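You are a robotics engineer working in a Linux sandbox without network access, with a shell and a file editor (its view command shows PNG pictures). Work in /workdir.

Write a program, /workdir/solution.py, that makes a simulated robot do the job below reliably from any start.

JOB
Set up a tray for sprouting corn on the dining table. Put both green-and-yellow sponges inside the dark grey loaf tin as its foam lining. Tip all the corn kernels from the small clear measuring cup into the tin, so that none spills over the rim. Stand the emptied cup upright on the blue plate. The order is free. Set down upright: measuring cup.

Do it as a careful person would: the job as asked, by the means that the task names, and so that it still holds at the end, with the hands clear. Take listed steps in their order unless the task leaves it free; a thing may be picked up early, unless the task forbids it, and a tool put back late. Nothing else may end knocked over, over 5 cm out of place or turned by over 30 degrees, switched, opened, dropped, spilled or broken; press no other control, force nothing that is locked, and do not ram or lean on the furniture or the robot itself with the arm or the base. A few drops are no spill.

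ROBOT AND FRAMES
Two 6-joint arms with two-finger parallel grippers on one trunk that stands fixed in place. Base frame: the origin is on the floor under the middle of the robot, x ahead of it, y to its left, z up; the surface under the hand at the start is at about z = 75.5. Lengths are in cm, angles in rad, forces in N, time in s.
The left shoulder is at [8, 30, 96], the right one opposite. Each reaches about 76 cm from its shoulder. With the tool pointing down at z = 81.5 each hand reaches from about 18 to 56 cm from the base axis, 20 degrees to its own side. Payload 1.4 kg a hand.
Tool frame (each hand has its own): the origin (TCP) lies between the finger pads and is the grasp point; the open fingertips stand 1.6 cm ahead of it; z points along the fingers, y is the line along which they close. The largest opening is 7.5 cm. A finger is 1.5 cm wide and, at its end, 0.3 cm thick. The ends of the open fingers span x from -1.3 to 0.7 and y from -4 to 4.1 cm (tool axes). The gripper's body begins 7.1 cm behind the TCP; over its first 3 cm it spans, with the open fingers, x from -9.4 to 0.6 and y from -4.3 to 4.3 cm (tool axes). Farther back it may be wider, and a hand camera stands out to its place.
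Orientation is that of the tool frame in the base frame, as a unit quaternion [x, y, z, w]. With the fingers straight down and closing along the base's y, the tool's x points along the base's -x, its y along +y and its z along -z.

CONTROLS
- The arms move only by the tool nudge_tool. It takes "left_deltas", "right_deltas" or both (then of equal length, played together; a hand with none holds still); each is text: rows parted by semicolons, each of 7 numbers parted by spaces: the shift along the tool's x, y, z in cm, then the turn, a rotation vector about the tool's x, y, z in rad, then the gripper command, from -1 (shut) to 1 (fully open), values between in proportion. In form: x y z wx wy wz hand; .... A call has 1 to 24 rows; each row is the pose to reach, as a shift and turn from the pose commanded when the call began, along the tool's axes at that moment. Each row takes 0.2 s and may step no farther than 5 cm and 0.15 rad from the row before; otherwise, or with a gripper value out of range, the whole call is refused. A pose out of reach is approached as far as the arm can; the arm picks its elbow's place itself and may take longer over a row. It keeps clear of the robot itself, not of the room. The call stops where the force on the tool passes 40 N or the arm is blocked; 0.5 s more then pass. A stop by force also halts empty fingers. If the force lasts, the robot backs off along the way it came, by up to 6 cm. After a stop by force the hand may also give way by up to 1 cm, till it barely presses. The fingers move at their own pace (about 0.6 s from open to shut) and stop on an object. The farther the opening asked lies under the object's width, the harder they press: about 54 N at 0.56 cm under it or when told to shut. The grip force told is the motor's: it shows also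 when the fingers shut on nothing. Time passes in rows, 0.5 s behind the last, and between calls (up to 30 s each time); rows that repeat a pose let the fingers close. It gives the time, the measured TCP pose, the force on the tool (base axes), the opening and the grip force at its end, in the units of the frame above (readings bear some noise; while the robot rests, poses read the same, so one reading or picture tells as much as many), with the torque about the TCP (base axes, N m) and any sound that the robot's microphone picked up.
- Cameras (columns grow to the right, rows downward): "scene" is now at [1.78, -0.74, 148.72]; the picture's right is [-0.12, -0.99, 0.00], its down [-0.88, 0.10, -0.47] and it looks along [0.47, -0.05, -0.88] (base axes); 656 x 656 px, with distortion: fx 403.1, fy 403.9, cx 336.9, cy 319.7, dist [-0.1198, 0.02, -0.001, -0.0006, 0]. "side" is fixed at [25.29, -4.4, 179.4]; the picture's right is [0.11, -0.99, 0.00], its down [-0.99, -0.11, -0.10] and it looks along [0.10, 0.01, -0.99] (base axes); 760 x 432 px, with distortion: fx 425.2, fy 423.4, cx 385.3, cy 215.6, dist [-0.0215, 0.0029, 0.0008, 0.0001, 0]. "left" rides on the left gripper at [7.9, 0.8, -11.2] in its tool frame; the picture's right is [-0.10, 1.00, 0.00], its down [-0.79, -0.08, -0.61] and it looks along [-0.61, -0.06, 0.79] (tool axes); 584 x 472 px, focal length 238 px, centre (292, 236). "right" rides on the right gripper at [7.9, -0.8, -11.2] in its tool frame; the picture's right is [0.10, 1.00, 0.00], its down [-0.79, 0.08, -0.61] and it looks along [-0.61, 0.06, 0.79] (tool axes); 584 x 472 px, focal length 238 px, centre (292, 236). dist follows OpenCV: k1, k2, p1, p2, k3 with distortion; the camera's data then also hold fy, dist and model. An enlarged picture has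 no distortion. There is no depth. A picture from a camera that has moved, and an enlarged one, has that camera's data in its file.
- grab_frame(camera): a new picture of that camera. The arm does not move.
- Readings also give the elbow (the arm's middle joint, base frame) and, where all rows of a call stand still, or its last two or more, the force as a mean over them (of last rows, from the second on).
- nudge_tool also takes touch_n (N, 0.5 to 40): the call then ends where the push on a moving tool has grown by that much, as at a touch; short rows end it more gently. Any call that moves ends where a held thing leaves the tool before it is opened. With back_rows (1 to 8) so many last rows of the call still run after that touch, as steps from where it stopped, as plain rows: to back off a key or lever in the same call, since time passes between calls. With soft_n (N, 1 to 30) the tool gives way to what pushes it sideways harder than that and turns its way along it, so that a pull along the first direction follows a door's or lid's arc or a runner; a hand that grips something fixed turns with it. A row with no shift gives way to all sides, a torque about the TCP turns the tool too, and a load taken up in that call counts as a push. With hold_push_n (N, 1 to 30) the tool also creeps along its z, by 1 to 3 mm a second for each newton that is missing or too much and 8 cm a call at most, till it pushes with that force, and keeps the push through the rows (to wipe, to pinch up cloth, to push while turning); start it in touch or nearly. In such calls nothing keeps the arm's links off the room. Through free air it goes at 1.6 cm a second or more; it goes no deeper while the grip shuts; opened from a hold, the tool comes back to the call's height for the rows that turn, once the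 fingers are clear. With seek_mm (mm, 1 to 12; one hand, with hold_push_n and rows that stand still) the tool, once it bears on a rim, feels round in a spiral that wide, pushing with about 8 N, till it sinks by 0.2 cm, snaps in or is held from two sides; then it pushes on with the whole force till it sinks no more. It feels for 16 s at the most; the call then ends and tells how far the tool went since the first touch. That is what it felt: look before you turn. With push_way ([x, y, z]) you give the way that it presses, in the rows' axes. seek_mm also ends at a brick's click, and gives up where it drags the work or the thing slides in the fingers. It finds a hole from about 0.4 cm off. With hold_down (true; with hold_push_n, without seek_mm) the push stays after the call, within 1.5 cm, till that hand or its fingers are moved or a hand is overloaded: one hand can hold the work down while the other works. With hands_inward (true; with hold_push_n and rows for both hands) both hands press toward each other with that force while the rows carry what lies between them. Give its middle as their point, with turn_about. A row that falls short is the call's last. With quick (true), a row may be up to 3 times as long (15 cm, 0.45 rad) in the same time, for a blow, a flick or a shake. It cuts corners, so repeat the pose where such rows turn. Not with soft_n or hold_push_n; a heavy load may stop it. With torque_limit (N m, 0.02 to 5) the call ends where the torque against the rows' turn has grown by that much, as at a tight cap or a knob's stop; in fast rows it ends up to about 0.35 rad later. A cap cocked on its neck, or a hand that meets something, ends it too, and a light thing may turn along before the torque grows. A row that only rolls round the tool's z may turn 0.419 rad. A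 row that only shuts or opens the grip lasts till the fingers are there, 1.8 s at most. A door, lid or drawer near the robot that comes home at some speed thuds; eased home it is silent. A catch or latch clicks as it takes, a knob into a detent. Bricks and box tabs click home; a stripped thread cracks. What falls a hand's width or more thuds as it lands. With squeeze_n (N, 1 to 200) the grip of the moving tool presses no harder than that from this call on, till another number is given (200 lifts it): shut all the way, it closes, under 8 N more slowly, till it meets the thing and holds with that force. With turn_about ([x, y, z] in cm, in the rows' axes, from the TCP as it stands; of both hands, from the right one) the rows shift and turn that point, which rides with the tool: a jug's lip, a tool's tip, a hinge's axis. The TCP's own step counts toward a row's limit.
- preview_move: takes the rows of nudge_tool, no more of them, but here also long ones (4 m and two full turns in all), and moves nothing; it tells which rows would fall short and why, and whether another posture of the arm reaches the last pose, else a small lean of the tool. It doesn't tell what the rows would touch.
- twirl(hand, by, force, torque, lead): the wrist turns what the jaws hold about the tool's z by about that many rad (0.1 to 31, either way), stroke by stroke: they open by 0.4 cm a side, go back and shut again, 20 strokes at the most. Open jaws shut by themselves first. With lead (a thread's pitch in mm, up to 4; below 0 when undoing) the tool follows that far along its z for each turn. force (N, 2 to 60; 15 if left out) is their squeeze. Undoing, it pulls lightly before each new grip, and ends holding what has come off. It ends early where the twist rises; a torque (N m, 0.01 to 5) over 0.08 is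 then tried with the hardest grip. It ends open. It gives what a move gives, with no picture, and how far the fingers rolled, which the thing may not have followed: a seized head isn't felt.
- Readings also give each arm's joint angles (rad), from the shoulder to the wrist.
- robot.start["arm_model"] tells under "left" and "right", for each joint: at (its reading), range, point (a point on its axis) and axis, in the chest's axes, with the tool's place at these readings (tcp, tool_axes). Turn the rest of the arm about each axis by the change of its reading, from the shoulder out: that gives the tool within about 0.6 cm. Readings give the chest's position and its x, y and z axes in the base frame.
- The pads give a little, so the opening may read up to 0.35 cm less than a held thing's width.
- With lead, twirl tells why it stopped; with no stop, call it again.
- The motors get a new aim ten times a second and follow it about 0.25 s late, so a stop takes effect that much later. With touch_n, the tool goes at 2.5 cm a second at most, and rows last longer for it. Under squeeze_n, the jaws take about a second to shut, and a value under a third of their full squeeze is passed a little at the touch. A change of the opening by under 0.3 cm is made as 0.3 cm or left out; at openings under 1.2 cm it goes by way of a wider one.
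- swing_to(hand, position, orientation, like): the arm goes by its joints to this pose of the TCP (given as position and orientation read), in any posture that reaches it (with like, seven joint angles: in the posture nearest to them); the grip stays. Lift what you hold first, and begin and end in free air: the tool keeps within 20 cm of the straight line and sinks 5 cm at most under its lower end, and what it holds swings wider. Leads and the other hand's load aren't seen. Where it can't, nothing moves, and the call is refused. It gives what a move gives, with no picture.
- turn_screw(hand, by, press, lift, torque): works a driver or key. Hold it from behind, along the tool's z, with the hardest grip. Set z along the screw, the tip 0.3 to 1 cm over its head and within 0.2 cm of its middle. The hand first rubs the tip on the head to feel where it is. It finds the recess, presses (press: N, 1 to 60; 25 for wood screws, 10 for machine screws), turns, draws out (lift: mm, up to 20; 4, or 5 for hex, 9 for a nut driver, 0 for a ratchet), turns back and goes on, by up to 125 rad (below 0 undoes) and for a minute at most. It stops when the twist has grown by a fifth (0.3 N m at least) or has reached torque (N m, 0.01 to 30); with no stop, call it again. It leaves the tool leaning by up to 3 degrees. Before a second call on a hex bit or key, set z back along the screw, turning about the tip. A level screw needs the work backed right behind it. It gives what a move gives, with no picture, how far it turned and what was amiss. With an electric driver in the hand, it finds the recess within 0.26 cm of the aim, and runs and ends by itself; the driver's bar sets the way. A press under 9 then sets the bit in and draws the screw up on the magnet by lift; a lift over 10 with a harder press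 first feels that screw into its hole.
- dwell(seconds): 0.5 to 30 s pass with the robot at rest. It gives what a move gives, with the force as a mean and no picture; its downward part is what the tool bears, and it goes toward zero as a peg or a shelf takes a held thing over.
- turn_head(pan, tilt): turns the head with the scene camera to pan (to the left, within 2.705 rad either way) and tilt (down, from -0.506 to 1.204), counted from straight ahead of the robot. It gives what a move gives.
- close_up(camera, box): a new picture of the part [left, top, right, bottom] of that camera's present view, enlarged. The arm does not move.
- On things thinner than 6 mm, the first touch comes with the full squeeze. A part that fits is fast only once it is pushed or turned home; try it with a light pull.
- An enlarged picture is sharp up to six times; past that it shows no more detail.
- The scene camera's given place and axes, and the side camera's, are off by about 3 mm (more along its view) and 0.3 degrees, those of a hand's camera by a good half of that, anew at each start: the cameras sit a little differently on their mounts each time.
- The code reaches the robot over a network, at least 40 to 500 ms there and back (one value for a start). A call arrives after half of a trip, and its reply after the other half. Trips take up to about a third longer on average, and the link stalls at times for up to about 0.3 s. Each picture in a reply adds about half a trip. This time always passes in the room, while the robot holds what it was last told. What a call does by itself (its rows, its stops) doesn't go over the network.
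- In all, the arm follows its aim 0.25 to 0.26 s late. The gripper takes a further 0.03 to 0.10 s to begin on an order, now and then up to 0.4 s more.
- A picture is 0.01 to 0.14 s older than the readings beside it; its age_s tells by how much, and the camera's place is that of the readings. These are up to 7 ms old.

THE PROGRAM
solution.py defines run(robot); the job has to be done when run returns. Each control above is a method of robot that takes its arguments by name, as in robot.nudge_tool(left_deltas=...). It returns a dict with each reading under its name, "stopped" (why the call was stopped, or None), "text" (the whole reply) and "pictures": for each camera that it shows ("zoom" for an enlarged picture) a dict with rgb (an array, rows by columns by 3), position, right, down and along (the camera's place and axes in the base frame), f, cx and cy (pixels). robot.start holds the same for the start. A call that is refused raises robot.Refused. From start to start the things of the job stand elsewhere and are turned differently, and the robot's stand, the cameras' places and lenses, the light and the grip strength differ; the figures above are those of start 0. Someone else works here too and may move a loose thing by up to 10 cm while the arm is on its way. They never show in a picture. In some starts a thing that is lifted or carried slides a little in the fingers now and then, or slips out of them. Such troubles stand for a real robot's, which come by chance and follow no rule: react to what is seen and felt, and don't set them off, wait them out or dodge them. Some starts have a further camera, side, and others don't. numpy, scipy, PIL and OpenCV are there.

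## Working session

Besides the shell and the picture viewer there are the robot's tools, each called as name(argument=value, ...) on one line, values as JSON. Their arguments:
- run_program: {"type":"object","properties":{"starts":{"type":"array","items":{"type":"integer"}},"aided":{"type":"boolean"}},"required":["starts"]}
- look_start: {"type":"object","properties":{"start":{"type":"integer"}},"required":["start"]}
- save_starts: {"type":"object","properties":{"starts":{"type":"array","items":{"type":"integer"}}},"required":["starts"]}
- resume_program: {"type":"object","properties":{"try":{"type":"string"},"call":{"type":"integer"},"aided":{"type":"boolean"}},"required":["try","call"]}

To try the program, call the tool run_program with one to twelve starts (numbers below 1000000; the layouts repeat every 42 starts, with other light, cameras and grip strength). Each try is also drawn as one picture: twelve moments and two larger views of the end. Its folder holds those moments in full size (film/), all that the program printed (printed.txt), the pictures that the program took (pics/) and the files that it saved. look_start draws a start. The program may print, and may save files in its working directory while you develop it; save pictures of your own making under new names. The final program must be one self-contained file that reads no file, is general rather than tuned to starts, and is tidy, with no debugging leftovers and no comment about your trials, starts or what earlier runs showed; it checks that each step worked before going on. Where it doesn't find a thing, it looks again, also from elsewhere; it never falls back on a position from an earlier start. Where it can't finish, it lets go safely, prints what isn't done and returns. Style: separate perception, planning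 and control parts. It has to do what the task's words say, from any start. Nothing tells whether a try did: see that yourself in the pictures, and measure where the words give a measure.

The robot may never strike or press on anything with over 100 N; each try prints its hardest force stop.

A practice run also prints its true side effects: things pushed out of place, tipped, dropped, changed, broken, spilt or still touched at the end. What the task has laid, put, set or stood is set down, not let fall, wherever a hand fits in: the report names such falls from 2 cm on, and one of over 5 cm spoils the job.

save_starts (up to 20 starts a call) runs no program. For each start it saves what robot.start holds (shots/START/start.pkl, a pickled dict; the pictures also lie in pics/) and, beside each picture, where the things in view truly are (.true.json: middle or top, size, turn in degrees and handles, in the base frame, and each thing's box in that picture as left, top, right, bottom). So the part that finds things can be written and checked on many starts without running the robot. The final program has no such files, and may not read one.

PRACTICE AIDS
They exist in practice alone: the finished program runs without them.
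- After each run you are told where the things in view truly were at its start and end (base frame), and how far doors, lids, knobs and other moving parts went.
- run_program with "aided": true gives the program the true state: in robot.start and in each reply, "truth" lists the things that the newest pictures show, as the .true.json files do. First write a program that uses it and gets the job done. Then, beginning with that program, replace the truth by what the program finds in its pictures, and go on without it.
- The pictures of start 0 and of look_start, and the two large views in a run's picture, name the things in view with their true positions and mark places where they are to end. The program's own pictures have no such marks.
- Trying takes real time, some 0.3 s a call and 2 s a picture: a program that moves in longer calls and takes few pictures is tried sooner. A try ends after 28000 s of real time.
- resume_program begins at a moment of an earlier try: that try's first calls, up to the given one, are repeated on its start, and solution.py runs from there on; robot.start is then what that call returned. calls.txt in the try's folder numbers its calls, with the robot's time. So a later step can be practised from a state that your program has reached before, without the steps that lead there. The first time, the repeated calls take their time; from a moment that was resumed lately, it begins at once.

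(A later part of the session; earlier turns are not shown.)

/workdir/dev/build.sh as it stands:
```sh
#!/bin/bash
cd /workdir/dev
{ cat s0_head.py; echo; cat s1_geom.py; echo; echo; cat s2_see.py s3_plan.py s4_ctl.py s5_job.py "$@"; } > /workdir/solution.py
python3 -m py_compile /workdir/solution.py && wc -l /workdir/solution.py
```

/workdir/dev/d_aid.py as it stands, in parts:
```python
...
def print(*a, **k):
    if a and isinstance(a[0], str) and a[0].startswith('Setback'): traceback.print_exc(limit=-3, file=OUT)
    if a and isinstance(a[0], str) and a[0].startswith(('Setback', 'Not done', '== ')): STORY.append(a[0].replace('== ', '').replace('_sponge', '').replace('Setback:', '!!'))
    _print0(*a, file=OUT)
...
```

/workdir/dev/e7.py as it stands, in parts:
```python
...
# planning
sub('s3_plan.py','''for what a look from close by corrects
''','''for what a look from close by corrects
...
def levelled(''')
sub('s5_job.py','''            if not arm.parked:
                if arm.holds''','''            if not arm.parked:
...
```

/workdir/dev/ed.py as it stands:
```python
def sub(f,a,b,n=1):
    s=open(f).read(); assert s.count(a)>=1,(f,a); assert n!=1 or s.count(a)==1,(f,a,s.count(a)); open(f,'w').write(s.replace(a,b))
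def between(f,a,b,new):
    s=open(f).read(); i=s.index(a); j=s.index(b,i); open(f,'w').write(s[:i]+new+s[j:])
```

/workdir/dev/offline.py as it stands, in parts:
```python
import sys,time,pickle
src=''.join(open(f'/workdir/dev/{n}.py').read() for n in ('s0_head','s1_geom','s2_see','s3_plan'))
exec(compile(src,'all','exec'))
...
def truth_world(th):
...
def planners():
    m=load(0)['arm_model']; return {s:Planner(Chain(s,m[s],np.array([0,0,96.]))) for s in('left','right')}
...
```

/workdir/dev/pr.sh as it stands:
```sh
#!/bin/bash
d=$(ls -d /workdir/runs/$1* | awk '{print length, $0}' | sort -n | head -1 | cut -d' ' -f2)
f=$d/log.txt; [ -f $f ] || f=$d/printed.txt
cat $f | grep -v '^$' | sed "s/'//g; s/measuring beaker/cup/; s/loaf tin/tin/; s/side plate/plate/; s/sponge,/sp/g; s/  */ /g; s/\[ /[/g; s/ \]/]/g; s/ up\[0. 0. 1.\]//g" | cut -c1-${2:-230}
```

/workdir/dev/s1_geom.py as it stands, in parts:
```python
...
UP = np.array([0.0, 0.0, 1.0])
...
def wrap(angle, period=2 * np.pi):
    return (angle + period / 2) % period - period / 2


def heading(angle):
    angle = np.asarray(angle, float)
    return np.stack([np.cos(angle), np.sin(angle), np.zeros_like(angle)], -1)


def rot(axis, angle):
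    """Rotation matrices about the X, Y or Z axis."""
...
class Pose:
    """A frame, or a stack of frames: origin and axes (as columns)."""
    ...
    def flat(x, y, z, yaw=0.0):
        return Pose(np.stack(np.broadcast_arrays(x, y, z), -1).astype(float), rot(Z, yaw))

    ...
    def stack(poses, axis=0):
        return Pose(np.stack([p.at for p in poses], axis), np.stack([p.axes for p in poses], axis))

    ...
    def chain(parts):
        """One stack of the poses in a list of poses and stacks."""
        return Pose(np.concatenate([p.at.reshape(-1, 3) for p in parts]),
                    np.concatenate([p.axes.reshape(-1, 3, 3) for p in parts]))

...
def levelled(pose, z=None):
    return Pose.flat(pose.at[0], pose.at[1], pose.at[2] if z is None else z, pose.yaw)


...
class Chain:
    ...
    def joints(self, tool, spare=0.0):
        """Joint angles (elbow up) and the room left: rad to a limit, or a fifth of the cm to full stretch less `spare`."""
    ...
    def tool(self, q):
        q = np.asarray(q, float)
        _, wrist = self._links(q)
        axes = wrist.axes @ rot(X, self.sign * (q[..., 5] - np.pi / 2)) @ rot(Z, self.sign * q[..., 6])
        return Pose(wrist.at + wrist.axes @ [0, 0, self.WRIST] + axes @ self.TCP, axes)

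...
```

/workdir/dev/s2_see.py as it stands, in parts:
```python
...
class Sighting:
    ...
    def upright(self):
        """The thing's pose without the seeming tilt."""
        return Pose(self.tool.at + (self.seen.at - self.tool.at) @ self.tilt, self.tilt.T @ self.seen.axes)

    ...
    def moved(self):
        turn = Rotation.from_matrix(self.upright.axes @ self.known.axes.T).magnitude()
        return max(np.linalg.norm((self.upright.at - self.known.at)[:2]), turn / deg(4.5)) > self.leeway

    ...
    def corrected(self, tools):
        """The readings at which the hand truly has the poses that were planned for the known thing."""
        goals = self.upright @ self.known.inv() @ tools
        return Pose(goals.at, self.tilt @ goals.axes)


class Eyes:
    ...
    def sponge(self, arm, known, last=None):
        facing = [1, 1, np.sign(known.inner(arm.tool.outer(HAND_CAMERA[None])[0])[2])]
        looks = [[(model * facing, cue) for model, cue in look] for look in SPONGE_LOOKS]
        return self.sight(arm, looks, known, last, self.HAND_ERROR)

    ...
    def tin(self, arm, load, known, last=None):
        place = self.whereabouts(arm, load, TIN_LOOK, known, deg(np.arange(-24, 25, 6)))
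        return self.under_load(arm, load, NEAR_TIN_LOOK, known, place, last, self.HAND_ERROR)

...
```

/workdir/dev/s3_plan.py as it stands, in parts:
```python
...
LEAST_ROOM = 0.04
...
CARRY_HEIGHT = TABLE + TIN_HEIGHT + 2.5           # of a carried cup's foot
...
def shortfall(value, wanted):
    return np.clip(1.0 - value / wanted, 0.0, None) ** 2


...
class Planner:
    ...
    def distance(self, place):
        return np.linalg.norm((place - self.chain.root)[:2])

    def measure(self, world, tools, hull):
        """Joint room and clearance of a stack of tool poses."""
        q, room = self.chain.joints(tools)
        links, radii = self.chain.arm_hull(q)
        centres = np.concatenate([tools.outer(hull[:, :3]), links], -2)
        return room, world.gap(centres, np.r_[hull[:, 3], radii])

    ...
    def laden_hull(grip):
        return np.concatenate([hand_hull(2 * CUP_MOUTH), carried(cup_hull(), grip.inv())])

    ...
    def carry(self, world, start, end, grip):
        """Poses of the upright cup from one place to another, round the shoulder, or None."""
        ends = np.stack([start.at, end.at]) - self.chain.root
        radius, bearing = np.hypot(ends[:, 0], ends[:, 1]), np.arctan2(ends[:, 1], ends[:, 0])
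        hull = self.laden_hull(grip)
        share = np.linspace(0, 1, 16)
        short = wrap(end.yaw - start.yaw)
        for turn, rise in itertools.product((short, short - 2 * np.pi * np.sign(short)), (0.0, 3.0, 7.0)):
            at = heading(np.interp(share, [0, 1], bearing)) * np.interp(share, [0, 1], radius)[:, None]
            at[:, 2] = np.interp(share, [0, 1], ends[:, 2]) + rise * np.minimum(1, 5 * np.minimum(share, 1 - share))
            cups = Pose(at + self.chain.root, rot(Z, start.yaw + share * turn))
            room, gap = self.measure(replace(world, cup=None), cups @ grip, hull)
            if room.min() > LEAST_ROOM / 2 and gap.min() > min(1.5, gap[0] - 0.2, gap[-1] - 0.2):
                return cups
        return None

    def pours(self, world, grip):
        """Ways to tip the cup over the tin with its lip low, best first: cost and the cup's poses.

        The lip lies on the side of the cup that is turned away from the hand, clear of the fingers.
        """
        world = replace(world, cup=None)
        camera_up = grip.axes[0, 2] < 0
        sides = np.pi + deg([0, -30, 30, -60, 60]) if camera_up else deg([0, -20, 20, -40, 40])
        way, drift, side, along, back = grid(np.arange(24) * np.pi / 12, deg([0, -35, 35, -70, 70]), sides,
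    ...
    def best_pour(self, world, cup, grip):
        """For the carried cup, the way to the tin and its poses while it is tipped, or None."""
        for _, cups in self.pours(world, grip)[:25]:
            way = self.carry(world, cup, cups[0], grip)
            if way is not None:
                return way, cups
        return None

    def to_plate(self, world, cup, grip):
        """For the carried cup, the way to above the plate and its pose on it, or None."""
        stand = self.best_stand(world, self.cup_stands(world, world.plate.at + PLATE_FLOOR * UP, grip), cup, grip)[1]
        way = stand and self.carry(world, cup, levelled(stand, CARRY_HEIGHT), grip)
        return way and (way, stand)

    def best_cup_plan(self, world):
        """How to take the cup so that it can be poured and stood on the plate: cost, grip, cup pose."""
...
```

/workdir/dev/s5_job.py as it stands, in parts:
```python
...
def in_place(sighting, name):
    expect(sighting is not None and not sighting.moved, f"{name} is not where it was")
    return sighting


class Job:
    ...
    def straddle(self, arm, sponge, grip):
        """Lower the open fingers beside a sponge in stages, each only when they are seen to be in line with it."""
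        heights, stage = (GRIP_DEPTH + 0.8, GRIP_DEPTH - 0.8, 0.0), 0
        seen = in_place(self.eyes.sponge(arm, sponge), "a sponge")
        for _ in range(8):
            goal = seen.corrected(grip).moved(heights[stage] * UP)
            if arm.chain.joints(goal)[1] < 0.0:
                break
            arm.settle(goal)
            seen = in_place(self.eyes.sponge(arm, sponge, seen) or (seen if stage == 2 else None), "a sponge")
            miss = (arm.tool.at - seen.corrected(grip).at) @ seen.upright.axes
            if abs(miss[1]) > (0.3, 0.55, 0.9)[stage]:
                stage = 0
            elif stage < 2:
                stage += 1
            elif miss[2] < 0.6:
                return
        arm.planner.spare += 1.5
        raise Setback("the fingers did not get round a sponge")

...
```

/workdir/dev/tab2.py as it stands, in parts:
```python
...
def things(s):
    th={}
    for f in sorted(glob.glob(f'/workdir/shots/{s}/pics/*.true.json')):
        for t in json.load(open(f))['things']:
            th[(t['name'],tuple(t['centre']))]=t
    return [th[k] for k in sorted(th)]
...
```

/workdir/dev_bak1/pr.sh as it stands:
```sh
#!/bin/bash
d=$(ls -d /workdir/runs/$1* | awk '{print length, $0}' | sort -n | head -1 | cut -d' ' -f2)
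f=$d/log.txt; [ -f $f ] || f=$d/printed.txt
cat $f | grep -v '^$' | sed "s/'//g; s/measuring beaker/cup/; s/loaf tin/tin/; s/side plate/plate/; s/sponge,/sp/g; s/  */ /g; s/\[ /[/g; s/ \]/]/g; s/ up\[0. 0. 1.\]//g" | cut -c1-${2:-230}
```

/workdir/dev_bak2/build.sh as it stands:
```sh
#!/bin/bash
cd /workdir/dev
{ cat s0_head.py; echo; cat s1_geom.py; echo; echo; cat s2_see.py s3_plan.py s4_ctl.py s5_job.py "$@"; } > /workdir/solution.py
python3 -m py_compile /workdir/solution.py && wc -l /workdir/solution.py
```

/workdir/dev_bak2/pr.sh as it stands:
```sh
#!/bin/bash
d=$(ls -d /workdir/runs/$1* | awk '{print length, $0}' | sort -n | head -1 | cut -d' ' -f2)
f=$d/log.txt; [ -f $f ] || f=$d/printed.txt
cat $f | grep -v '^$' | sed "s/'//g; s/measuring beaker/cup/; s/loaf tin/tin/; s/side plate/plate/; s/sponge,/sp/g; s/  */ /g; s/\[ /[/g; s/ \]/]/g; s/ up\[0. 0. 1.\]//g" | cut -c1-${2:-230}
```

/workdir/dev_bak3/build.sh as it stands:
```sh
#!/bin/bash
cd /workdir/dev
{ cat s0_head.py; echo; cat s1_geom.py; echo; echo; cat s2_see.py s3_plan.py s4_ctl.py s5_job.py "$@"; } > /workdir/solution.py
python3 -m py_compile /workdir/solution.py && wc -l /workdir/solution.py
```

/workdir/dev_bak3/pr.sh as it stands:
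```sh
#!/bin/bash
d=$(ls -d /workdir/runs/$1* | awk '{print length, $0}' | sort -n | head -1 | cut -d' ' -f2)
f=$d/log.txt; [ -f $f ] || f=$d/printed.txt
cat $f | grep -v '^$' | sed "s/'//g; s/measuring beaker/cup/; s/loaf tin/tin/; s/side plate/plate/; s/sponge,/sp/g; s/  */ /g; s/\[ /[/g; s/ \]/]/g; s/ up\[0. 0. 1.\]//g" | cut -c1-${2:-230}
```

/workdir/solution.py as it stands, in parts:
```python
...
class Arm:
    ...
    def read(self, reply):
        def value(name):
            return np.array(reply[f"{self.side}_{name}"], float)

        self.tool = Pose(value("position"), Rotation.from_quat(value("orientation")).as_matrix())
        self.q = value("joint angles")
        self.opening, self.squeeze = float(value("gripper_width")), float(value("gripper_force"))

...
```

```bash
cd /workdir/dev; rm -rf ../dev_bak4; cp -r /workdir/dev /workdir/dev_bak4; cat > /tmp/e.py <<'E'
import sys; sys.path.insert(0,'/workdir/dev')
from ed import *
sub('s5_job.py','''            seen = in_place(self.eyes.sponge(arm, sponge, seen) or (seen if stage == 2 else None), "a sponge")
            miss = (arm.tool.at - seen.corrected(grip).at) @ seen.upright.axes
            if abs(miss[1]) > (0.3, 0.55, 0.9)[stage]:
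                stage = 0
''','''            before, seen = seen, in_place(self.eyes.sponge(arm, sponge, seen) or (seen if stage == 2 else None), "a sponge")
            miss = (arm.tool.at - seen.corrected(grip).at) @ seen.upright.axes
            tipped = (seen.tilt - before.tilt)[:, 2] @ sponge.axes[:, 1]
            if stage > 0 and abs(tipped) > 0.07:          # toward a finger that has landed on its edge
                seen, stage, grip = before, 0, grip.moved(0.25 * np.sign(tipped) * sponge.axes[:, 1])
            elif abs(miss[1]) > (0.3, 0.55, 0.9)[stage]:
                stage = 0
''')
between('s3_plan.py','''        """Poses of the upright cup from one place to another, round the shoulder, or None."""''','''    def pours(self''','''        """Poses of the upright cup from one place to another, round the shoulder and well above things, or None."""
        ends = np.stack([start.at, end.at]) - self.chain.root
        share, rises = np.linspace(0, 1, 16), np.array([0.0, 3.0, 7.0])
        radius, bearing, height = (np.interp(share, [0, 1], values) for values in
                                   (np.hypot(ends[:, 0], ends[:, 1]), np.arctan2(ends[:, 1], ends[:, 0]), ends[:, 2]))
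        heights = height + rises[:, None] * np.minimum(1, 5 * np.minimum(share, 1 - share))
        at = self.chain.root + heading(bearing) * radius[:, None] + heights[..., None] * UP
        short = wrap(end.yaw - start.yaw)
        for turn in (short, short - 2 * np.pi * np.sign(short)):
            cups = Pose(at, rot(Z, start.yaw + share * turn + 0 * heights))
            room, gap = self.measure(replace(world, cup=None), cups @ grip, self.laden_hull(grip))
            possible = (room.min(1) > LEAST_ROOM / 2) & (gap.min(1) > min(1.5, gap[0, 0] - 0.2, gap[0, -1] - 0.2))
            cost = 2.0 * shortfall(room.min(1), 0.2) + 4.0 * shortfall(gap, 5.0).mean(1) + 0.02 * rises
            if possible.any():
                return cups[np.where(possible, cost, np.inf).argmin()]
        return None

''')
E
python3 /tmp/e.py; cat ed.py; grep -n "def carry" -A24 s3_plan.py; cat offline.py | head -60
```

```text
def sub(f,a,b,n=1):
    s=open(f).read(); assert s.count(a)>=1,(f,a); assert n!=1 or s.count(a)==1,(f,a,s.count(a)); open(f,'w').write(s.replace(a,b))
def between(f,a,b,new):
    s=open(f).read(); i=s.index(a); j=s.index(b,i); open(f,'w').write(s[:i]+new+s[j:])
275:    def carry(self, world, start, end, grip):
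276-        """Poses of the upright cup from one place to another, round the shoulder and well above things, or None."""
277-        ends = np.stack([start.at, end.at]) - self.chain.root
278-        share, rises = np.linspace(0, 1, 16), np.array([0.0, 3.0, 7.0])
279-        radius, bearing, height = (np.interp(share, [0, 1], values) for values in
280-                                   (np.hypot(ends[:, 0], ends[:, 1]), np.arctan2(ends[:, 1], ends[:, 0]), ends[:, 2]))
281-        heights = height + rises[:, None] * np.minimum(1, 5 * np.minimum(share, 1 - share))
282-        at = self.chain.root + heading(bearing) * radius[:, None] + heights[..., None] * UP
283-        short = wrap(end.yaw - start.yaw)
284-        for turn in (short, short - 2 * np.pi * np.sign(short)):
285-            cups = Pose(at, rot(Z, start.yaw + share * turn + 0 * heights))
286-            room, gap = self.measure(replace(world, cup=None), cups @ grip, self.laden_hull(grip))
287-            possible = (room.min(1) > LEAST_ROOM / 2) & (gap.min(1) > min(1.5, gap[0, 0] - 0.2, gap[0, -1] - 0.2))
288-            cost = 2.0 * shortfall(room.min(1), 0.2) + 4.0 * shortfall(gap, 5.0).mean(1) + 0.02 * rises
289-            if possible.any():
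290-                return cups[np.where(possible, cost, np.inf).argmin()]
291-        return None
292-
293-    def pours(self, world, grip):
294-        """Ways to tip the cup over the tin with its lip low, best first: cost and the cup's poses.
295-
296-        The lip lies on the side of the cup that is turned away from the hand, clear of the fingers.
297-        """
298-        world = replace(world, cup=None)
299-        camera_up = grip.axes[0, 2] < 0
import sys,time,pickle
src=''.join(open(f'/workdir/dev/{n}.py').read() for n in ('s0_head','s1_geom','s2_see','s3_plan'))
exec(compile(src,'all','exec'))
from mont import load
from tab2 import things,spyaw
np.set_printoptions(precision=2,suppress=True,linewidth=200)
def truth_world(th):
    w=World(); sp=[]; cyl=[]
    for t in th:
        c=t['centre']; n=t['name']
        if n=='loaf tin': w.tin=Pose.flat(c[0],c[1],TABLE,deg(t['yaw']))
        elif n=='side plate': w.plate=Pose.flat(c[0],c[1],TABLE)
        elif n=='measuring beaker': w.cup=Pose.flat(c[0],c[1],t['foot_top_z'][0])
        elif n=='sponge': sp.append(Pose.flat(c[0],c[1],c[2],spyaw(t)[0]))
        elif n=='serving turntable': cyl.append((c[0],c[1],13.2,78.3)); tt=np.array(c)
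        else:
            cyl.append((c[0],c[1],t['size'][0]/2,t['foot_top_z'][1]))
            if n=='salt shaker': ty=deg(t['yaw'])
    w.sponges=tuple(sp)
    # room frame from the turntable: table edges
    ty={0:deg(-135),1:deg(-90),2:deg(-180)}[0 if -35<tt[1]<0 else 1 if tt[1]>0 else 2]
    fr=Pose.flat(tt[0],tt[1],TABLE,ty+np.pi/2)
    g=fr@Pose.flat(-12,40,0); cyl.append((g.at[0],g.at[1],3.3,84.5))
    corner=np.array([0,-90,TABLE]); P=np.stack(np.meshgrid(np.arange(120),np.arange(200),np.arange(20),indexing='ij'),-1)+corner
    d=np.min([box_distance(np.stack([np.hypot(P[...,0]-x,P[...,1]-y),P[...,2]-z+20],-1),[r,20]) for x,y,r,z in cyl],0)
    w.clutter=Field(d,corner)
    L=fr.inner(P[:,:,0].astype(float)); w.top=Field(np.minimum(L[...,0]+44,L[...,1]+35),corner[:2])
    return w
def planners():
    m=load(0)['arm_model']; return {s:Planner(Chain(s,m[s],np.array([0,0,96.]))) for s in('left','right')}
def describe(pl,t):
    q,room=pl.chain.joints(t); return f"at{t.at} tilt{np.degrees(np.arccos(-t.axes[2,2])):.0f} room{room:.2f}"
from mont import mont
def tool_of(r,side): return Pose(np.array(r[side+'_position']),Rotation.from_quat(r[side+'_orientation']).as_matrix())
def canvas(v): return np.clip(v.rgb[:,:,::-1],0,255).astype(np.uint8).copy()
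def hull_draw(im,v,P,col=(0,255,255)):
    h=cv2.convexHull(np.clip(v.project(P)*16,-1e6,1e6).astype(np.int32)); cv2.polylines(im,[h],True,col,1,cv2.LINE_AA,4)
def mask_draw(im,m,col): im[m&~ndimage.binary_erosion(m)]=col
```

```bash
cd /workdir/dev; head -20 t16.py; cat > t49.py <<'E'
from offline import *
P=planners()
for n in range(42):
    try: th=things(n)
    except Exception as e: print(n,e); continue
    w=truth_world(th)
    w=replace(w,sponges=(w.tin@Pose.flat(-5,0,2.6,np.pi/2),w.tin@Pose.flat(5,0,2.6,np.pi/2)))
    t0=time.time()
    for p in sorted(P.values(),key=lambda p:p.distance(w.cup.at)):
        c,grip,cup=p.best_cup_plan(w)
        if grip is not None: break
    t1=time.time()-t0
    w2=replace(w,cup=None)
    way,cups=p.best_pour(w2,levelled(cup,CARRY_HEIGHT-1),grip)
    way2,st=p.to_plate(w2,cups[0],grip)
    f=lambda way:(round(float(way.at[:,2].max()-CARRY_HEIGHT),1),round(float(p.chain.joints(way@grip)[1].min()),2),round(float(p.measure(w2,way@grip,p.laden_hull(grip))[1].min()),1))
    print(n,round(c,2),round(t1,1),f(way),f(way2))
E
python3 t49.py
```

```text
from offline import *
PL=planners()
for s in (map(int,sys.argv[1:]) if len(sys.argv)>1 else range(42)):
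    w=truth_world(things(s)); o=[]
    for n in range(8):
        loose=sorted([p for p in w.sponges if not w.in_tin(p)],key=lambda s:min(p.distance(s.at) for p in PL.values()))
        if not loose: break
        t0=time.time()
        for sp in loose:
            side,plan=sponge_plan(PL,w,sp,0.3+0.5*sum('carry' not in x for x in o))
            if plan is not None: break
        if plan is None: o.append('STUCK'); break
        if isinstance(plan,Slide):
            w.sponges=(plan.end,)+w.without(sp).sponges
            o.append(f"{side[0]} {'drag' if plan.from_above else 'push'} {(plan.end.at-sp.at)[:2].round()} {np.degrees(wrap(plan.end.yaw-sp.yaw)):.0f} hid{w.hidden_share(sp,plan.tools[:1].outer(HAND_CAMERA[None]))[0]:.2f} ({time.time()-t0:.1f}s)")
        else:
            held=plan.inv()@sp; w=w.without(sp); tool=lining_pose(PL,side,w,held)
            if tool is None: o.append('NO LAY'); break
            end=tool@held; loc=w.tin.inv()@end
            hc=(lambda r:(r[1][:,None]+r[2][side]).min(0))(lining_costs(PL,w)); o.append(f"{side[0]} carry {PL[side].best_grip(w,sp,hc)[0]:.1f}/{hc.min():.1f} tilt{np.degrees(np.arccos(-plan.axes[2,2])):.0f} u{loc.at[0]:.0f} yaw{np.degrees(wrap(loc.yaw,np.pi)):.0f} z{loc.at[2]:.1f} ({time.time()-t0:.1f}s)")
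0 3.55 0.7 (2.8, 0.13, 2.4) (3.0, 0.13, 2.4)
1 3.53 0.7 (2.8, 0.13, 2.4) (3.0, 0.13, 2.4)
2 3.96 0.8 (2.8, 0.16, 3.1) (3.0, 0.31, 3.7)
3 4.82 0.5 (2.8, 0.32, 2.6) (3.0, 0.34, 2.6)
4 2.91 1.2 (2.8, 0.22, 2.7) (3.0, 0.22, 3.3)
5 5.0 0.7 (6.8, 0.26, 2.4) (3.0, 0.26, 2.4)
6 5.28 0.5 (2.8, 0.4, 2.4) (3.0, 0.4, 2.4)
7 2.59 1.4 (2.8, 0.31, 3.1) (3.0, 0.31, 3.1)
8 4.29 0.7 (2.8, 0.13, 2.4) (3.0, 0.13, 2.4)
9 3.97 1.0 (2.8, 0.16, 3.0) (3.0, 0.31, 3.7)
10 3.51 0.7 (2.8, 0.13, 2.4) (3.0, 0.12, 2.4)
11 3.02 1.3 (2.8, 0.22, 4.1) (3.0, 0.22, 4.5)
12 3.49 0.8 (2.8, 0.13, 2.4) (3.0, 0.13, 2.4)
13 3.39 0.9 (2.8, 0.31, 3.1) (3.0, 0.31, 3.1)
14 2.93 1.0 (2.8, 0.22, 3.2) (3.0, 0.22, 3.2)
15 4.67 0.8 (2.8, 0.43, 2.4) (3.0, 0.26, 2.4)
16 3.44 1.0 (2.8, 0.23, 3.1) (3.0, 0.31, 3.1)
17 3.73 0.5 (2.8, 0.19, 2.4) (3.0, 0.18, 2.4)
18 6.34 0.3 (2.8, 0.46, 2.5) (3.0, 0.29, 2.5)
19 2.82 1.4 (2.8, 0.22, 3.2) (3.0, 0.22, 4.2)
20 2.68 1.0 (2.8, 0.31, 3.1) (3.0, 0.31, 3.1)
21 4.32 0.6 (2.8, 0.13, 2.4) (3.0, 0.13, 2.4)
22 2.86 1.2 (2.8, 0.26, 3.9) (3.0, 0.22, 3.9)
23 3.49 0.6 (2.8, 0.13, 2.4) (3.0, 0.12, 2.4)
24 4.05 1.4 (2.8, 0.16, 2.4) (3.0, 0.16, 2.4)
25 4.15 1.5 (2.8, 0.16, 2.4) (3.0, 0.16, 2.4)
26 6.29 0.3 (2.8, 0.32, 2.4) (3.0, 0.32, 2.4)
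27 4.4 0.8 (2.8, 0.2, 2.4) (3.0, 0.18, 2.4)
28 3.51 0.7 (2.8, 0.13, 2.4) (3.0, 0.12, 2.4)
29 4.04 0.4 (2.8, 0.31, 4.1) (3.0, 0.31, 4.1)
30 3.95 0.4 (2.8, 0.31, 3.6) (3.0, 0.31, 4.4)
31 2.42 1.0 (2.8, 0.31, 3.9) (3.0, 0.31, 2.1)
32 2.7 1.2 (2.8, 0.22, 4.2) (3.0, 0.22, 3.9)
33 3.46 0.7 (2.8, 0.12, 2.5) (3.0, 0.12, 2.5)
34 4.51 1.2 (2.8, 0.16, 2.4) (3.0, 0.16, 2.4)
35 2.47 1.3 (2.8, 0.23, 3.6) (3.0, 0.23, 3.6)
36 4.38 1.1 (2.8, 0.16, 2.4) (3.0, 0.16, 2.4)
37 2.94 0.9 (2.8, 0.25, 3.1) (3.0, 0.31, 2.1)
38 3.51 0.7 (2.8, 0.13, 2.4) (3.0, 0.11, 2.4)
39 4.29 0.4 (2.8, 0.31, 3.2) (3.0, 0.31, 3.7)
40 3.88 0.6 (2.8, 0.29, 2.4) (3.0, 0.28, 2.4)
41 3.47 0.8 (2.8, 0.21, 3.0) (3.0, 0.31, 3.5)
```

```bash
cd /workdir/dev; sed -n 278,335p s2_see.py; ./build.sh; python3 -m pyflakes /workdir/solution.py 2>&1 | head; awk 'length>125' /workdir/solution.py | wc -l; awk '{print length}' /workdir/solution.py | sort -n | tail -3
python3 - <<'E'
import ast,re,collections
s=open('/workdir/solution.py').read(); t=ast.parse(s)
names=set()
for n in ast.walk(t):
    if isinstance(n,(ast.FunctionDef,ast.ClassDef)): names.add(n.name)
    if isinstance(n,ast.Name) and isinstance(n.ctx,ast.Store) and n.id.isupper(): names.add(n.id)
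    if isinstance(n,(ast.Import,ast.ImportFrom)):
        for a in n.names: names.add(a.asname or a.name)
for n in sorted(names):
    if len(re.findall(r'\b'+re.escape(n)+r'\b',s))<2: print('unused',n)
# unused args/locals
for f in ast.walk(t):
    if isinstance(f,ast.FunctionDef):
        used={n.id for n in ast.walk(f) if isinstance(n,ast.Name) and isinstance(n.ctx,ast.Load)}
        st={n.id for n in ast.walk(f) if isinstance(n,ast.Name) and isinstance(n.ctx,ast.Store)}|{a.arg for a in f.args.args}
        u=st-used-{'_','self'}
        if u: print(f.name,u)
E
```

```text
def best_fit(fits, least):
    return max((fit for fit in fits if fit.quality > least), key=lambda fit: fit.quality, default=None)


def core(cells):
    """The middle part of the wide patches among plan cells, whatever lies within them."""
    return grown(ndimage.binary_fill_holes(cells), -3)


def find_plate(view):
    cells = core(view.from_above(view.blue > 0.25, PLATE_HEIGHT))
    fit = best_fit(Fitter(view, PLATE_LOOK).search(cells, turned([0.0])), 0.6)
    return fit and fit.pose


def find_tin(view):
    cells = core(view.from_above((view.blue > -0.5) & (view.blue < 0.35) | (view.foam > 0.5), TIN_HEIGHT - 1.0))
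    fit = best_fit(Fitter(view, TIN_LOOK).search(cells, turned(np.arange(24) * np.pi / 24)), 0.68)
    return fit and fit.pose


def tin_walls(view, tin):
    """Pixels where the tin's rim or outside may hide a sponge."""
    walls = view.silhouette(tin.outer(TIN_BODY)) & ~grown(view.silhouette(tin.outer(TIN_OPENING)), -1)
    return walls & (view.foam < 0.3)


def foam_cells(view, height, hidden=False):
    return grown(view.from_above((view.foam > 0.5) & (view.red < 0.4) & ~np.asarray(hidden), height), 2)


def find_sponge(view, world, region, hidden):
    """The pose of a further sponge that shows best over a region of the plan, or None. Its z axis faces the camera."""
    fitters, found = [Fitter(view, look, hidden) for look in SPONGE_LOOKS], [(0.4, None)]
    for tilt, toll in SPONGE_TILTS:
        height, leaning = half_height(tilt), np.abs(tilt[2]).max() < 0.99
        cells = foam_cells(view, height, hidden) & region
        if found[-1][0] > 0.85 - toll or not cells.any():
            break
        stances = turned(np.arange(24 if toll else 12) * np.pi / 12, height, tilt)
        stances = [s for s in stances if s.moved(PLAN[cells].mean(0)).inner(view.frame.at)[2] > -5.0]
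        for fitter in fitters:
            for fit in fitter.search(cells, stances):
                inside = world.tin is not None and world.in_tin(fit.pose)
                if inside or leaning:
                    fit = fitter.fit(view.lifted(fit.pose, TIN_FLOOR * inside), [0.5, 0.5, 0.3, 0.12, 0.12, 0.1])
                if inside or not leaning or not lies_flat(fit.pose) and world.sponge_gap(fit.pose) < 1.5:
                    found.append((fit.quality - toll, fit.pose))
        found.sort(key=lambda item: item[0])
    return found[-1][1]


def with_sponges(world, view, region):
    """The world with the sponges that it lacks and that show over a region of the plan."""
    hidden = np.zeros(view.shape, bool) if world.tin is None else tin_walls(view, world.tin)
    while len(world.sponges) < 2:
        for sponge in world.sponges:
            hidden |= grown(view.silhouette(sponge.outer(SPONGE_BODY)), 1)
1937 /workdir/solution.py
python3.13: No module named pyflakes
10
130
132
133
unused __bool__
unused __call__
unused __getitem__
unused __len__
unused __matmul__
```

run_program(starts=[213], aided=false)

```text
start 213: the program ran to its end; ended at 258 s after 156 calls; force stops 0; side effects: sponge was let fall 4 cm into its place; picture: runs/036_start213/film.png
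truly, at the start (base frame, cm): sponge middle [43.9, -4.3, 77.1]; loaf tin middle [62.9, -10.0, 79.0], turned -139.0 degrees; sponge middle [75.3, 6.6, 77.1]; measuring beaker middle [52.1, -26.0, 79.3], turned 178.0 degrees; side plate middle [33.9, -18.4, 76.6], turned -135.0 degrees; salt shaker middle [62.8, -35.5, 81.5], turned -135.0 degrees; pepper shaker middle [66.5, -39.1, 81.5], turned -135.0 degrees; serving turntable middle [72.1, -29.7, 77.7], turned to -0.0 degrees (shut 0.0, open 360.0)
truly, at the end (base frame, cm): sponge middle [60.0, -12.5, 78.0]; loaf tin middle [62.9, -10.0, 79.0], turned -139.0 degrees; sponge middle [66.4, -7.0, 78.1]; measuring beaker middle [34.0, -17.7, 79.8], turned -176.0 degrees; side plate middle [33.9, -18.4, 76.6], turned -135.0 degrees
truly, parts that move: serving turntable turns from 0 (shut) to 360 (open) degrees: -0 at the start, -0 to -0 on the way, -0 at the end
```

View /workdir/runs/036_start213/film.png

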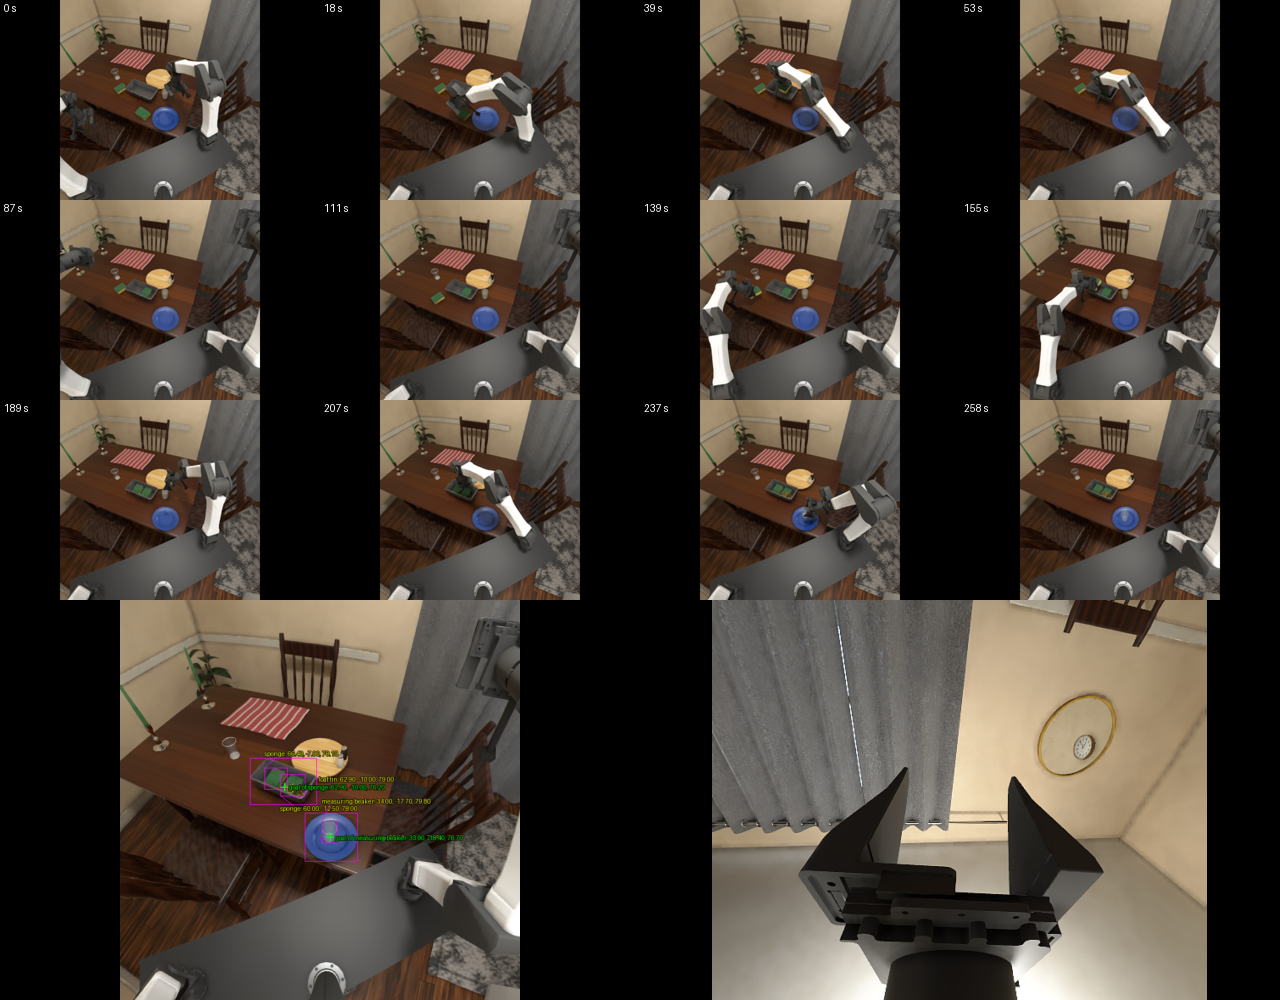

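```bash
cd /workdir/runs/036_start213; ls . pics | head -100 | tr '\n' ' '; cat printed.txt; cut -c1-110 calls.txt | sed -n '1,160p' | grep -v grab_frame | grep -v close_up | wc -l; head -5 calls.txt | cut -c1-200
```

```text
.: calls.txt film film.png pics printed.txt solution.py  pics: 000_left.json 000_left.png 000_right.json 000_right.png 000_scene.json 000_scene.png 000_side.json 000_side.png 001_scene.json 001_scene.png 002_left.json 002_left.png 003_right.json 003_right.png 007_scene.json 007_scene.png 008_zoom.json 008_zoom.png 009_zoom.json 009_zoom.png 010_zoom.json 010_zoom.png 013_right.json 013_right.png 015_right.json 015_right.png 017_right.json 017_right.png 020_right.json 020_right.png 023_right.json 023_right.png 027_right.json 027_right.png 028_scene.json 028_scene.png 029_right.json 029_right.png 031_right.json 031_right.png 032_scene.json 032_scene.png 033_right.json 033_right.png 035_right.json 035_right.png 036_scene.json 036_scene.png 037_right.json 037_right.png 049_right.json 049_right.png 052_scene.json 052_scene.png 053_zoom.json 053_zoom.png 054_zoom.json 054_zoom.png 055_zoom.json 055_zoom.png 061_left.json 061_left.png 064_left.json 064_left.png 066_left.json 066_left.png 068_left.json 068_left.png 076_scene.json 076_scene.png 077_zoom.json 077_zoom.png 078_zoom.json 078_zoom.png 079_zoom.json 079_zoom.png 084_left.json 084_left.png 086_left.json 086_left.png 089_left.json 089_left.png 091_left.json 091_left.png 093_left.json 093_left.png 097_left.json 097_left.png 101_left.json 101_left.png 102_scene.json 86
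1 0.2 s grab_frame
2 0.5 s grab_frame
3 0.9 s grab_frame
4 5.3 s nudge_tool
5 9.7 s nudge_tool
```

```bash
cd /workdir/dev; ./build.sh d_aid.py; grep -l "let fall" /workdir/runs/*/* 2>/dev/null | head
```

```text
2024 /workdir/solution.py
```

run_program(starts=[213], aided=true)

```text
start 213: the program ran to its end; ended at 296 s after 166 calls; force stops 0; side effects: sponge was let fall 3 cm into its place; picture: runs/037_start213/film.png
truly, at the start (base frame, cm): sponge middle [43.9, -4.3, 77.1]; loaf tin middle [62.9, -10.0, 79.0], turned -139.0 degrees; sponge middle [75.3, 6.6, 77.1]; measuring beaker middle [52.1, -26.0, 79.3], turned 178.0 degrees; side plate middle [33.9, -18.4, 76.6], turned -135.0 degrees; salt shaker middle [62.8, -35.5, 81.5], turned -135.0 degrees; pepper shaker middle [66.5, -39.1, 81.5], turned -135.0 degrees; serving turntable middle [72.1, -29.7, 77.7], turned to -0.0 degrees (shut 0.0, open 360.0)
truly, at the end (base frame, cm): sponge middle [59.8, -12.7, 78.0]; loaf tin middle [62.9, -10.0, 79.0], turned -139.0 degrees; sponge middle [66.3, -7.0, 78.1]; measuring beaker middle [34.0, -17.7, 79.8], turned -177.0 degrees; side plate middle [33.9, -18.4, 76.6], turned -135.0 degrees
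truly, parts that move: serving turntable turns from 0 (shut) to 360 (open) degrees: -0 at the start, -0 to -0 on the way, -0 at the end
take lay release slide slide take lay release take_cup pour stand_cup
```

```bash
cd /workdir/dev; ./pr.sh 037_start213 260 | grep -v "zoom\| fits" | awk '/== lay_sponge/{n++} n>=1' | sed -n '1,400p' | sed 's/, (tin.*//; s/ (cup.*//' | awk '/== lay_sponge/{p=1} /scene survey/{p=0} p' | cut -c1-200
```

```text
== lay_sponge ([0.67 0. 1.12] yaw180 up[-0.54 0. -0.84])
 t34.3 right n26 at[58.39 -13.33 92.09] off[-0.17 0.26 0.41] [0.4 -0.5 0.4] F[3.6 1.6 1.] w5.08 gf4.1 room0.25
 t35.5 right n2 at[58.4 -13.4 90.43] off[-0.12 0.21 0.5] [0.3 -0.4 0.3] F[4.2 4.2 1.9] w5.08 gf4.2 room0.23
 shot 12 right held_sponge [(sp [58.5, -13.0, 89.5], 91.5, -49)
 -> held_sponge (0.1s) [0.65 0. 1.13] yaw180 up[-0.54 -0. -0.84]
 shot 13 scene tin [(sp [58.5, -13.0, 89.5], 91.5, -49)
 shot 14 right tin [(sp [58.5, -13.0, 89.5], 91.5, -49)
 -> tin (0.3s) seen [62.78 -9.76 75.56] yaw40 up[0.01 -0.04 1.] upright [62.99 -10.37 75.49] shift [0.01 0.08 -0.01] moved False
 t39.0 right n7 at[59.61 -13.34 87.4] off[0.02 0.1 0.19] [-0.4 -0.4 0.2] F[3.6 2. 1.5] w5.08 gf4.5 room0.15
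 shot 15 right held_sponge [(sp [59.7, -12.9, 86.4], 88.4, -50)
 -> held_sponge (0.1s) [0.68 0. 1.05] yaw-180 up[-0.54 -0. -0.84]
 shot 16 scene tin [(sp [59.7, -12.9, 86.4], 88.4, -50)
 shot 17 right tin [(sp [59.7, -12.9, 86.4], 88.4, -50)
 -> tin (0.3s) seen [62.81 -9.89 75.62] yaw40 up[0.01 -0.05 1.] upright [62.97 -10.42 75.52] shift [-0.02 0.02 0.02] moved False
 t42.1 right n5 at[59.29 -13.46 85.32] off[-0.19 -0.03 -0.88] [-1. 0.9 0.1] F[8.3 2.5 0.3] w5.08 gf4.4 room0.26
 shot 18 right held_sponge [(sp [59.3, -13.1, 84.3], 86.3, -49)
 -> held_sponge (0.1s) [0.67 -0. 1.06] yaw-180 up[-0.55 -0. -0.84]
 shot 19 scene tin [(sp [59.3, -13.1, 84.3], 86.3, -49)
 shot 20 right tin [(sp [59.3, -13.1, 84.3], 86.3, -49)
 -> tin (0.3s) seen [63.04 -10.04 75.53] yaw40 up[0.01 -0.04 1.] upright [63.1 -10.43 75.43] shift [0.11 0.01 -0.07] moved False
 t45.4 right n6 at[59.72 -13.24 83.25] off[-0.08 0.06 -0.04] [-0.1 0.4 0.] F[5. 3. 0.3] w5.08 gf3.9 room0.48
 t47.3 right n6 at[59.83 -13.19 80.41] off[0.13 0.2 0.86] [0.8 -0.6 -0.] F[6.1 2.9 1.1] w5.08 gf3.8 room0.58
 t48.7 right n3 at[59.9 -13.16 79.78] off[0.2 0.23 1.03] [0.7 -0.8 0.1] F[-0.2 0.3 1.8] w5.08 gf4.4 room0.60
== release_sponge ([0.67 -0. 1.06] yaw-180 up[-0.55 -0. -0.84])
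 t49.8 right n2 at[59.89 -13.16 79.77] off[0.19 0.23 1.02] [0.7 -0.7 -0.1] F[-0.6 1.1 2.2] w5.08 gf4.7 room0.60
 t50.9 right n1 at[59.79 -13.22 79.43] off[0.09 0.17 0.68] [0.6 -0.3 -0.] F[-5. -1.6 0.6] w6.99 gf0.0 room0.60
 t52.7 right n5 at[59.48 -13.34 80.22] off[-0.31 -0.12 -1.01] [-0.4 1. -0.1] F[-1.6 -0.5 -2.] w6.99 gf0.1 room0.53
 t53.6 right n1 at[59.48 -13.31 80.24] off[-0.31 -0.09 -0.99] [-0.4 1. 0.1] F[1.2 0.6 -1.] w7.48 gf0.0 room0.53
 t56.3 right n10 at[59.52 -13.19 87.61] off[0.04 0.12 0.37] [0.2 -0.4 -0.] F[2.2 0.6 -0.4] w7.48 gf0.1 room0.22
 shot 21 right sponge_in_hand [(sp [59.8, -12.7, 78.0], 79.8, 131)
 -> sponge_in_hand (0.0s) False
 t62.2 right n24 at[27.43 -44.54 133.34] off[-0.03 0.14 0.25] [0.3 -0.1 -0.2] F[2.6 3.2 4.2] w7.48 gf0.0 room0.64
== lay_sponge ([-1.18 0. 2.13] yaw-0 up[-0.75 -0. -0.66])
 t183.6 left n22 at[63.78 -5.02 92.18] off[-0.17 0.19 0.65] [-0.2 -0.1 -0.1] F[2.6 -0.8 1.6] w5.1 gf5.2 room0.22
 shot 46 left held_sponge [(sp [59.8, -12.7, 78.0], 79.8, 131)
 -> held_sponge (0.1s) [-1.37 -0. 2.37] yaw-0 up[-0.76 -0. -0.65]
 shot 47 scene tin [(sp [59.8, -12.7, 78.0], 79.8, 131)
 shot 48 left tin [(sp [59.8, -12.7, 78.0], 79.8, 131)
 -> tin (0.3s) seen [63.29 -10.51 75.75] yaw42 up[-0.01 0. 1.] upright [63.07 -10.5 75.75] shift [0.07 -0.08 0.25] moved False
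 t187.7 left n10 at[64.76 -5.57 87.54] off[0.08 0.14 1.05] [-0.2 -0.4 -0.3] F[0.2 -0.2 1.5] w5.1 gf5.0 room0.32
 shot 49 left held_sponge [(sp [59.8, -12.7, 78.0], 79.8, 131)
 -> held_sponge (0.1s) [-1.43 -0. 2.48] yaw-0 up[-0.76 -0. -0.65]
 shot 50 scene tin [(sp [59.8, -12.7, 78.0], 79.8, 131)
 shot 51 left tin [(sp [59.8, -12.7, 78.0], 79.8, 131)
 -> tin (0.6s) seen [63.36 -10.7 75.72] yaw42 up[-0.01 0.01 1.] upright [63.2 -10.58 75.7] shift [0.2 -0.17 0.2] moved False
 t190.9 left n4 at[64.58 -5.52 85.63] off[0.1 0.14 0.88] [-0.1 -0.5 -0.1] F[6.8 -2.6 -0.2] w5.1 gf5.3 room0.41
 shot 52 left held_sponge [(sp [59.8, -12.7, 78.0], 79.8, 131)
 -> held_sponge (0.1s) [-1.45 -0. 2.55] yaw-0 up[-0.76 -0. -0.65]
 shot 53 scene tin [(sp [59.8, -12.7, 78.0], 79.8, 131)
 shot 54 left tin [(sp [59.8, -12.7, 78.0], 79.8, 131)
 -> tin (0.6s) seen [63.29 -10.62 75.8] yaw41 up[-0.01 0.01 1.] upright [63.19 -10.52 75.77] shift [0.19 -0.11 0.27] moved False
 t194.3 left n5 at[64.44 -5.56 83.57] off[-0.01 -0. 0.89] [-0. -0.3 0.2] F[-2.6 2.8 2.2] w5.1 gf5.1 room0.43
 t196.1 left n5 at[64.73 -5.56 81.72] off[0.17 -0.14 1.12] [-0.2 -0.6 0.5] F[-3.7 1.1 2.4] w5.1 gf4.7 room0.45
 t197.4 left n3 at[64.91 -5.69 81.61] off[0.35 -0.27 1.81] [-0.8 -1.3 0.2] F[-2.6 0.6 2.8] w5.1 gf5.2 room0.46
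 t198.7 left n3 at[65.17 -5.95 81.47] off[0.61 -0.53 2.47] [-1.4 -2.3 0.2] F[-5.3 3. 3.7] w5.1 gf5.2 room0.46
 t200.3 left n4 at[65.19 -5.9 81.6] off[0.63 -0.48 1.25] [-1.4 -2.4 0.2] F[3.6 -2.2 -0.8] w5.1 gf5.2 room0.45
== release_sponge ([-1.45 -0. 2.55] yaw-0 up[-0.76 -0. -0.65])
 t201.4 left n2 at[65.18 -5.92 81.58] off[0.62 -0.5 1.23] [-1.4 -2.3 0.3] F[1.2 -1.4 0.] w5.1 gf5.1 room0.45
 t202.5 left n1 at[65.24 -5.87 81.6] off[0.68 -0.45 1.25] [-1.4 -2.5 0.1] F[0.8 -2.1 1.] w6.99 gf0.1 room0.45
 t204.5 left n6 at[64.87 -5.82 81.89] off[-0.37 0.05 -1.51] [0.5 1.2 0.] F[-2.6 0.7 -2.8] w6.99 gf0.1 room0.44
 t206.1 left n1 at[64.91 -5.81 81.93] off[-0.33 0.06 -1.47] [0.4 1. 0.] F[-0.1 -0.7 -0.3] w7.48 gf0.0 room0.44
 t208.6 left n9 at[64.59 -5.68 87.27] off[-0.32 0.13 -1.66] [0.5 1.1 -0.] F[0.5 0.4 -2.6] w7.48 gf0.1 room0.29
 shot 55 left sponge_in_hand [(sp [59.8, -12.7, 78.0], 79.8, 131)
 -> sponge_in_hand (0.0s) False
 t214.5 left n27 at[32.3 40.27 133.07] off[0.15 -0.08 0.2] [0.4 0. -0.4] F[2. -1.2 0.7] w7.48 gf0.1 room0.66
 t215.8 left n3 at[27.56 44.6 133.33] off[0.1 -0.08 0.24] [0.4 -0.1 -0.5] F[2. -2.1 -1.9] w7.48 gf0.1 room0.64
```

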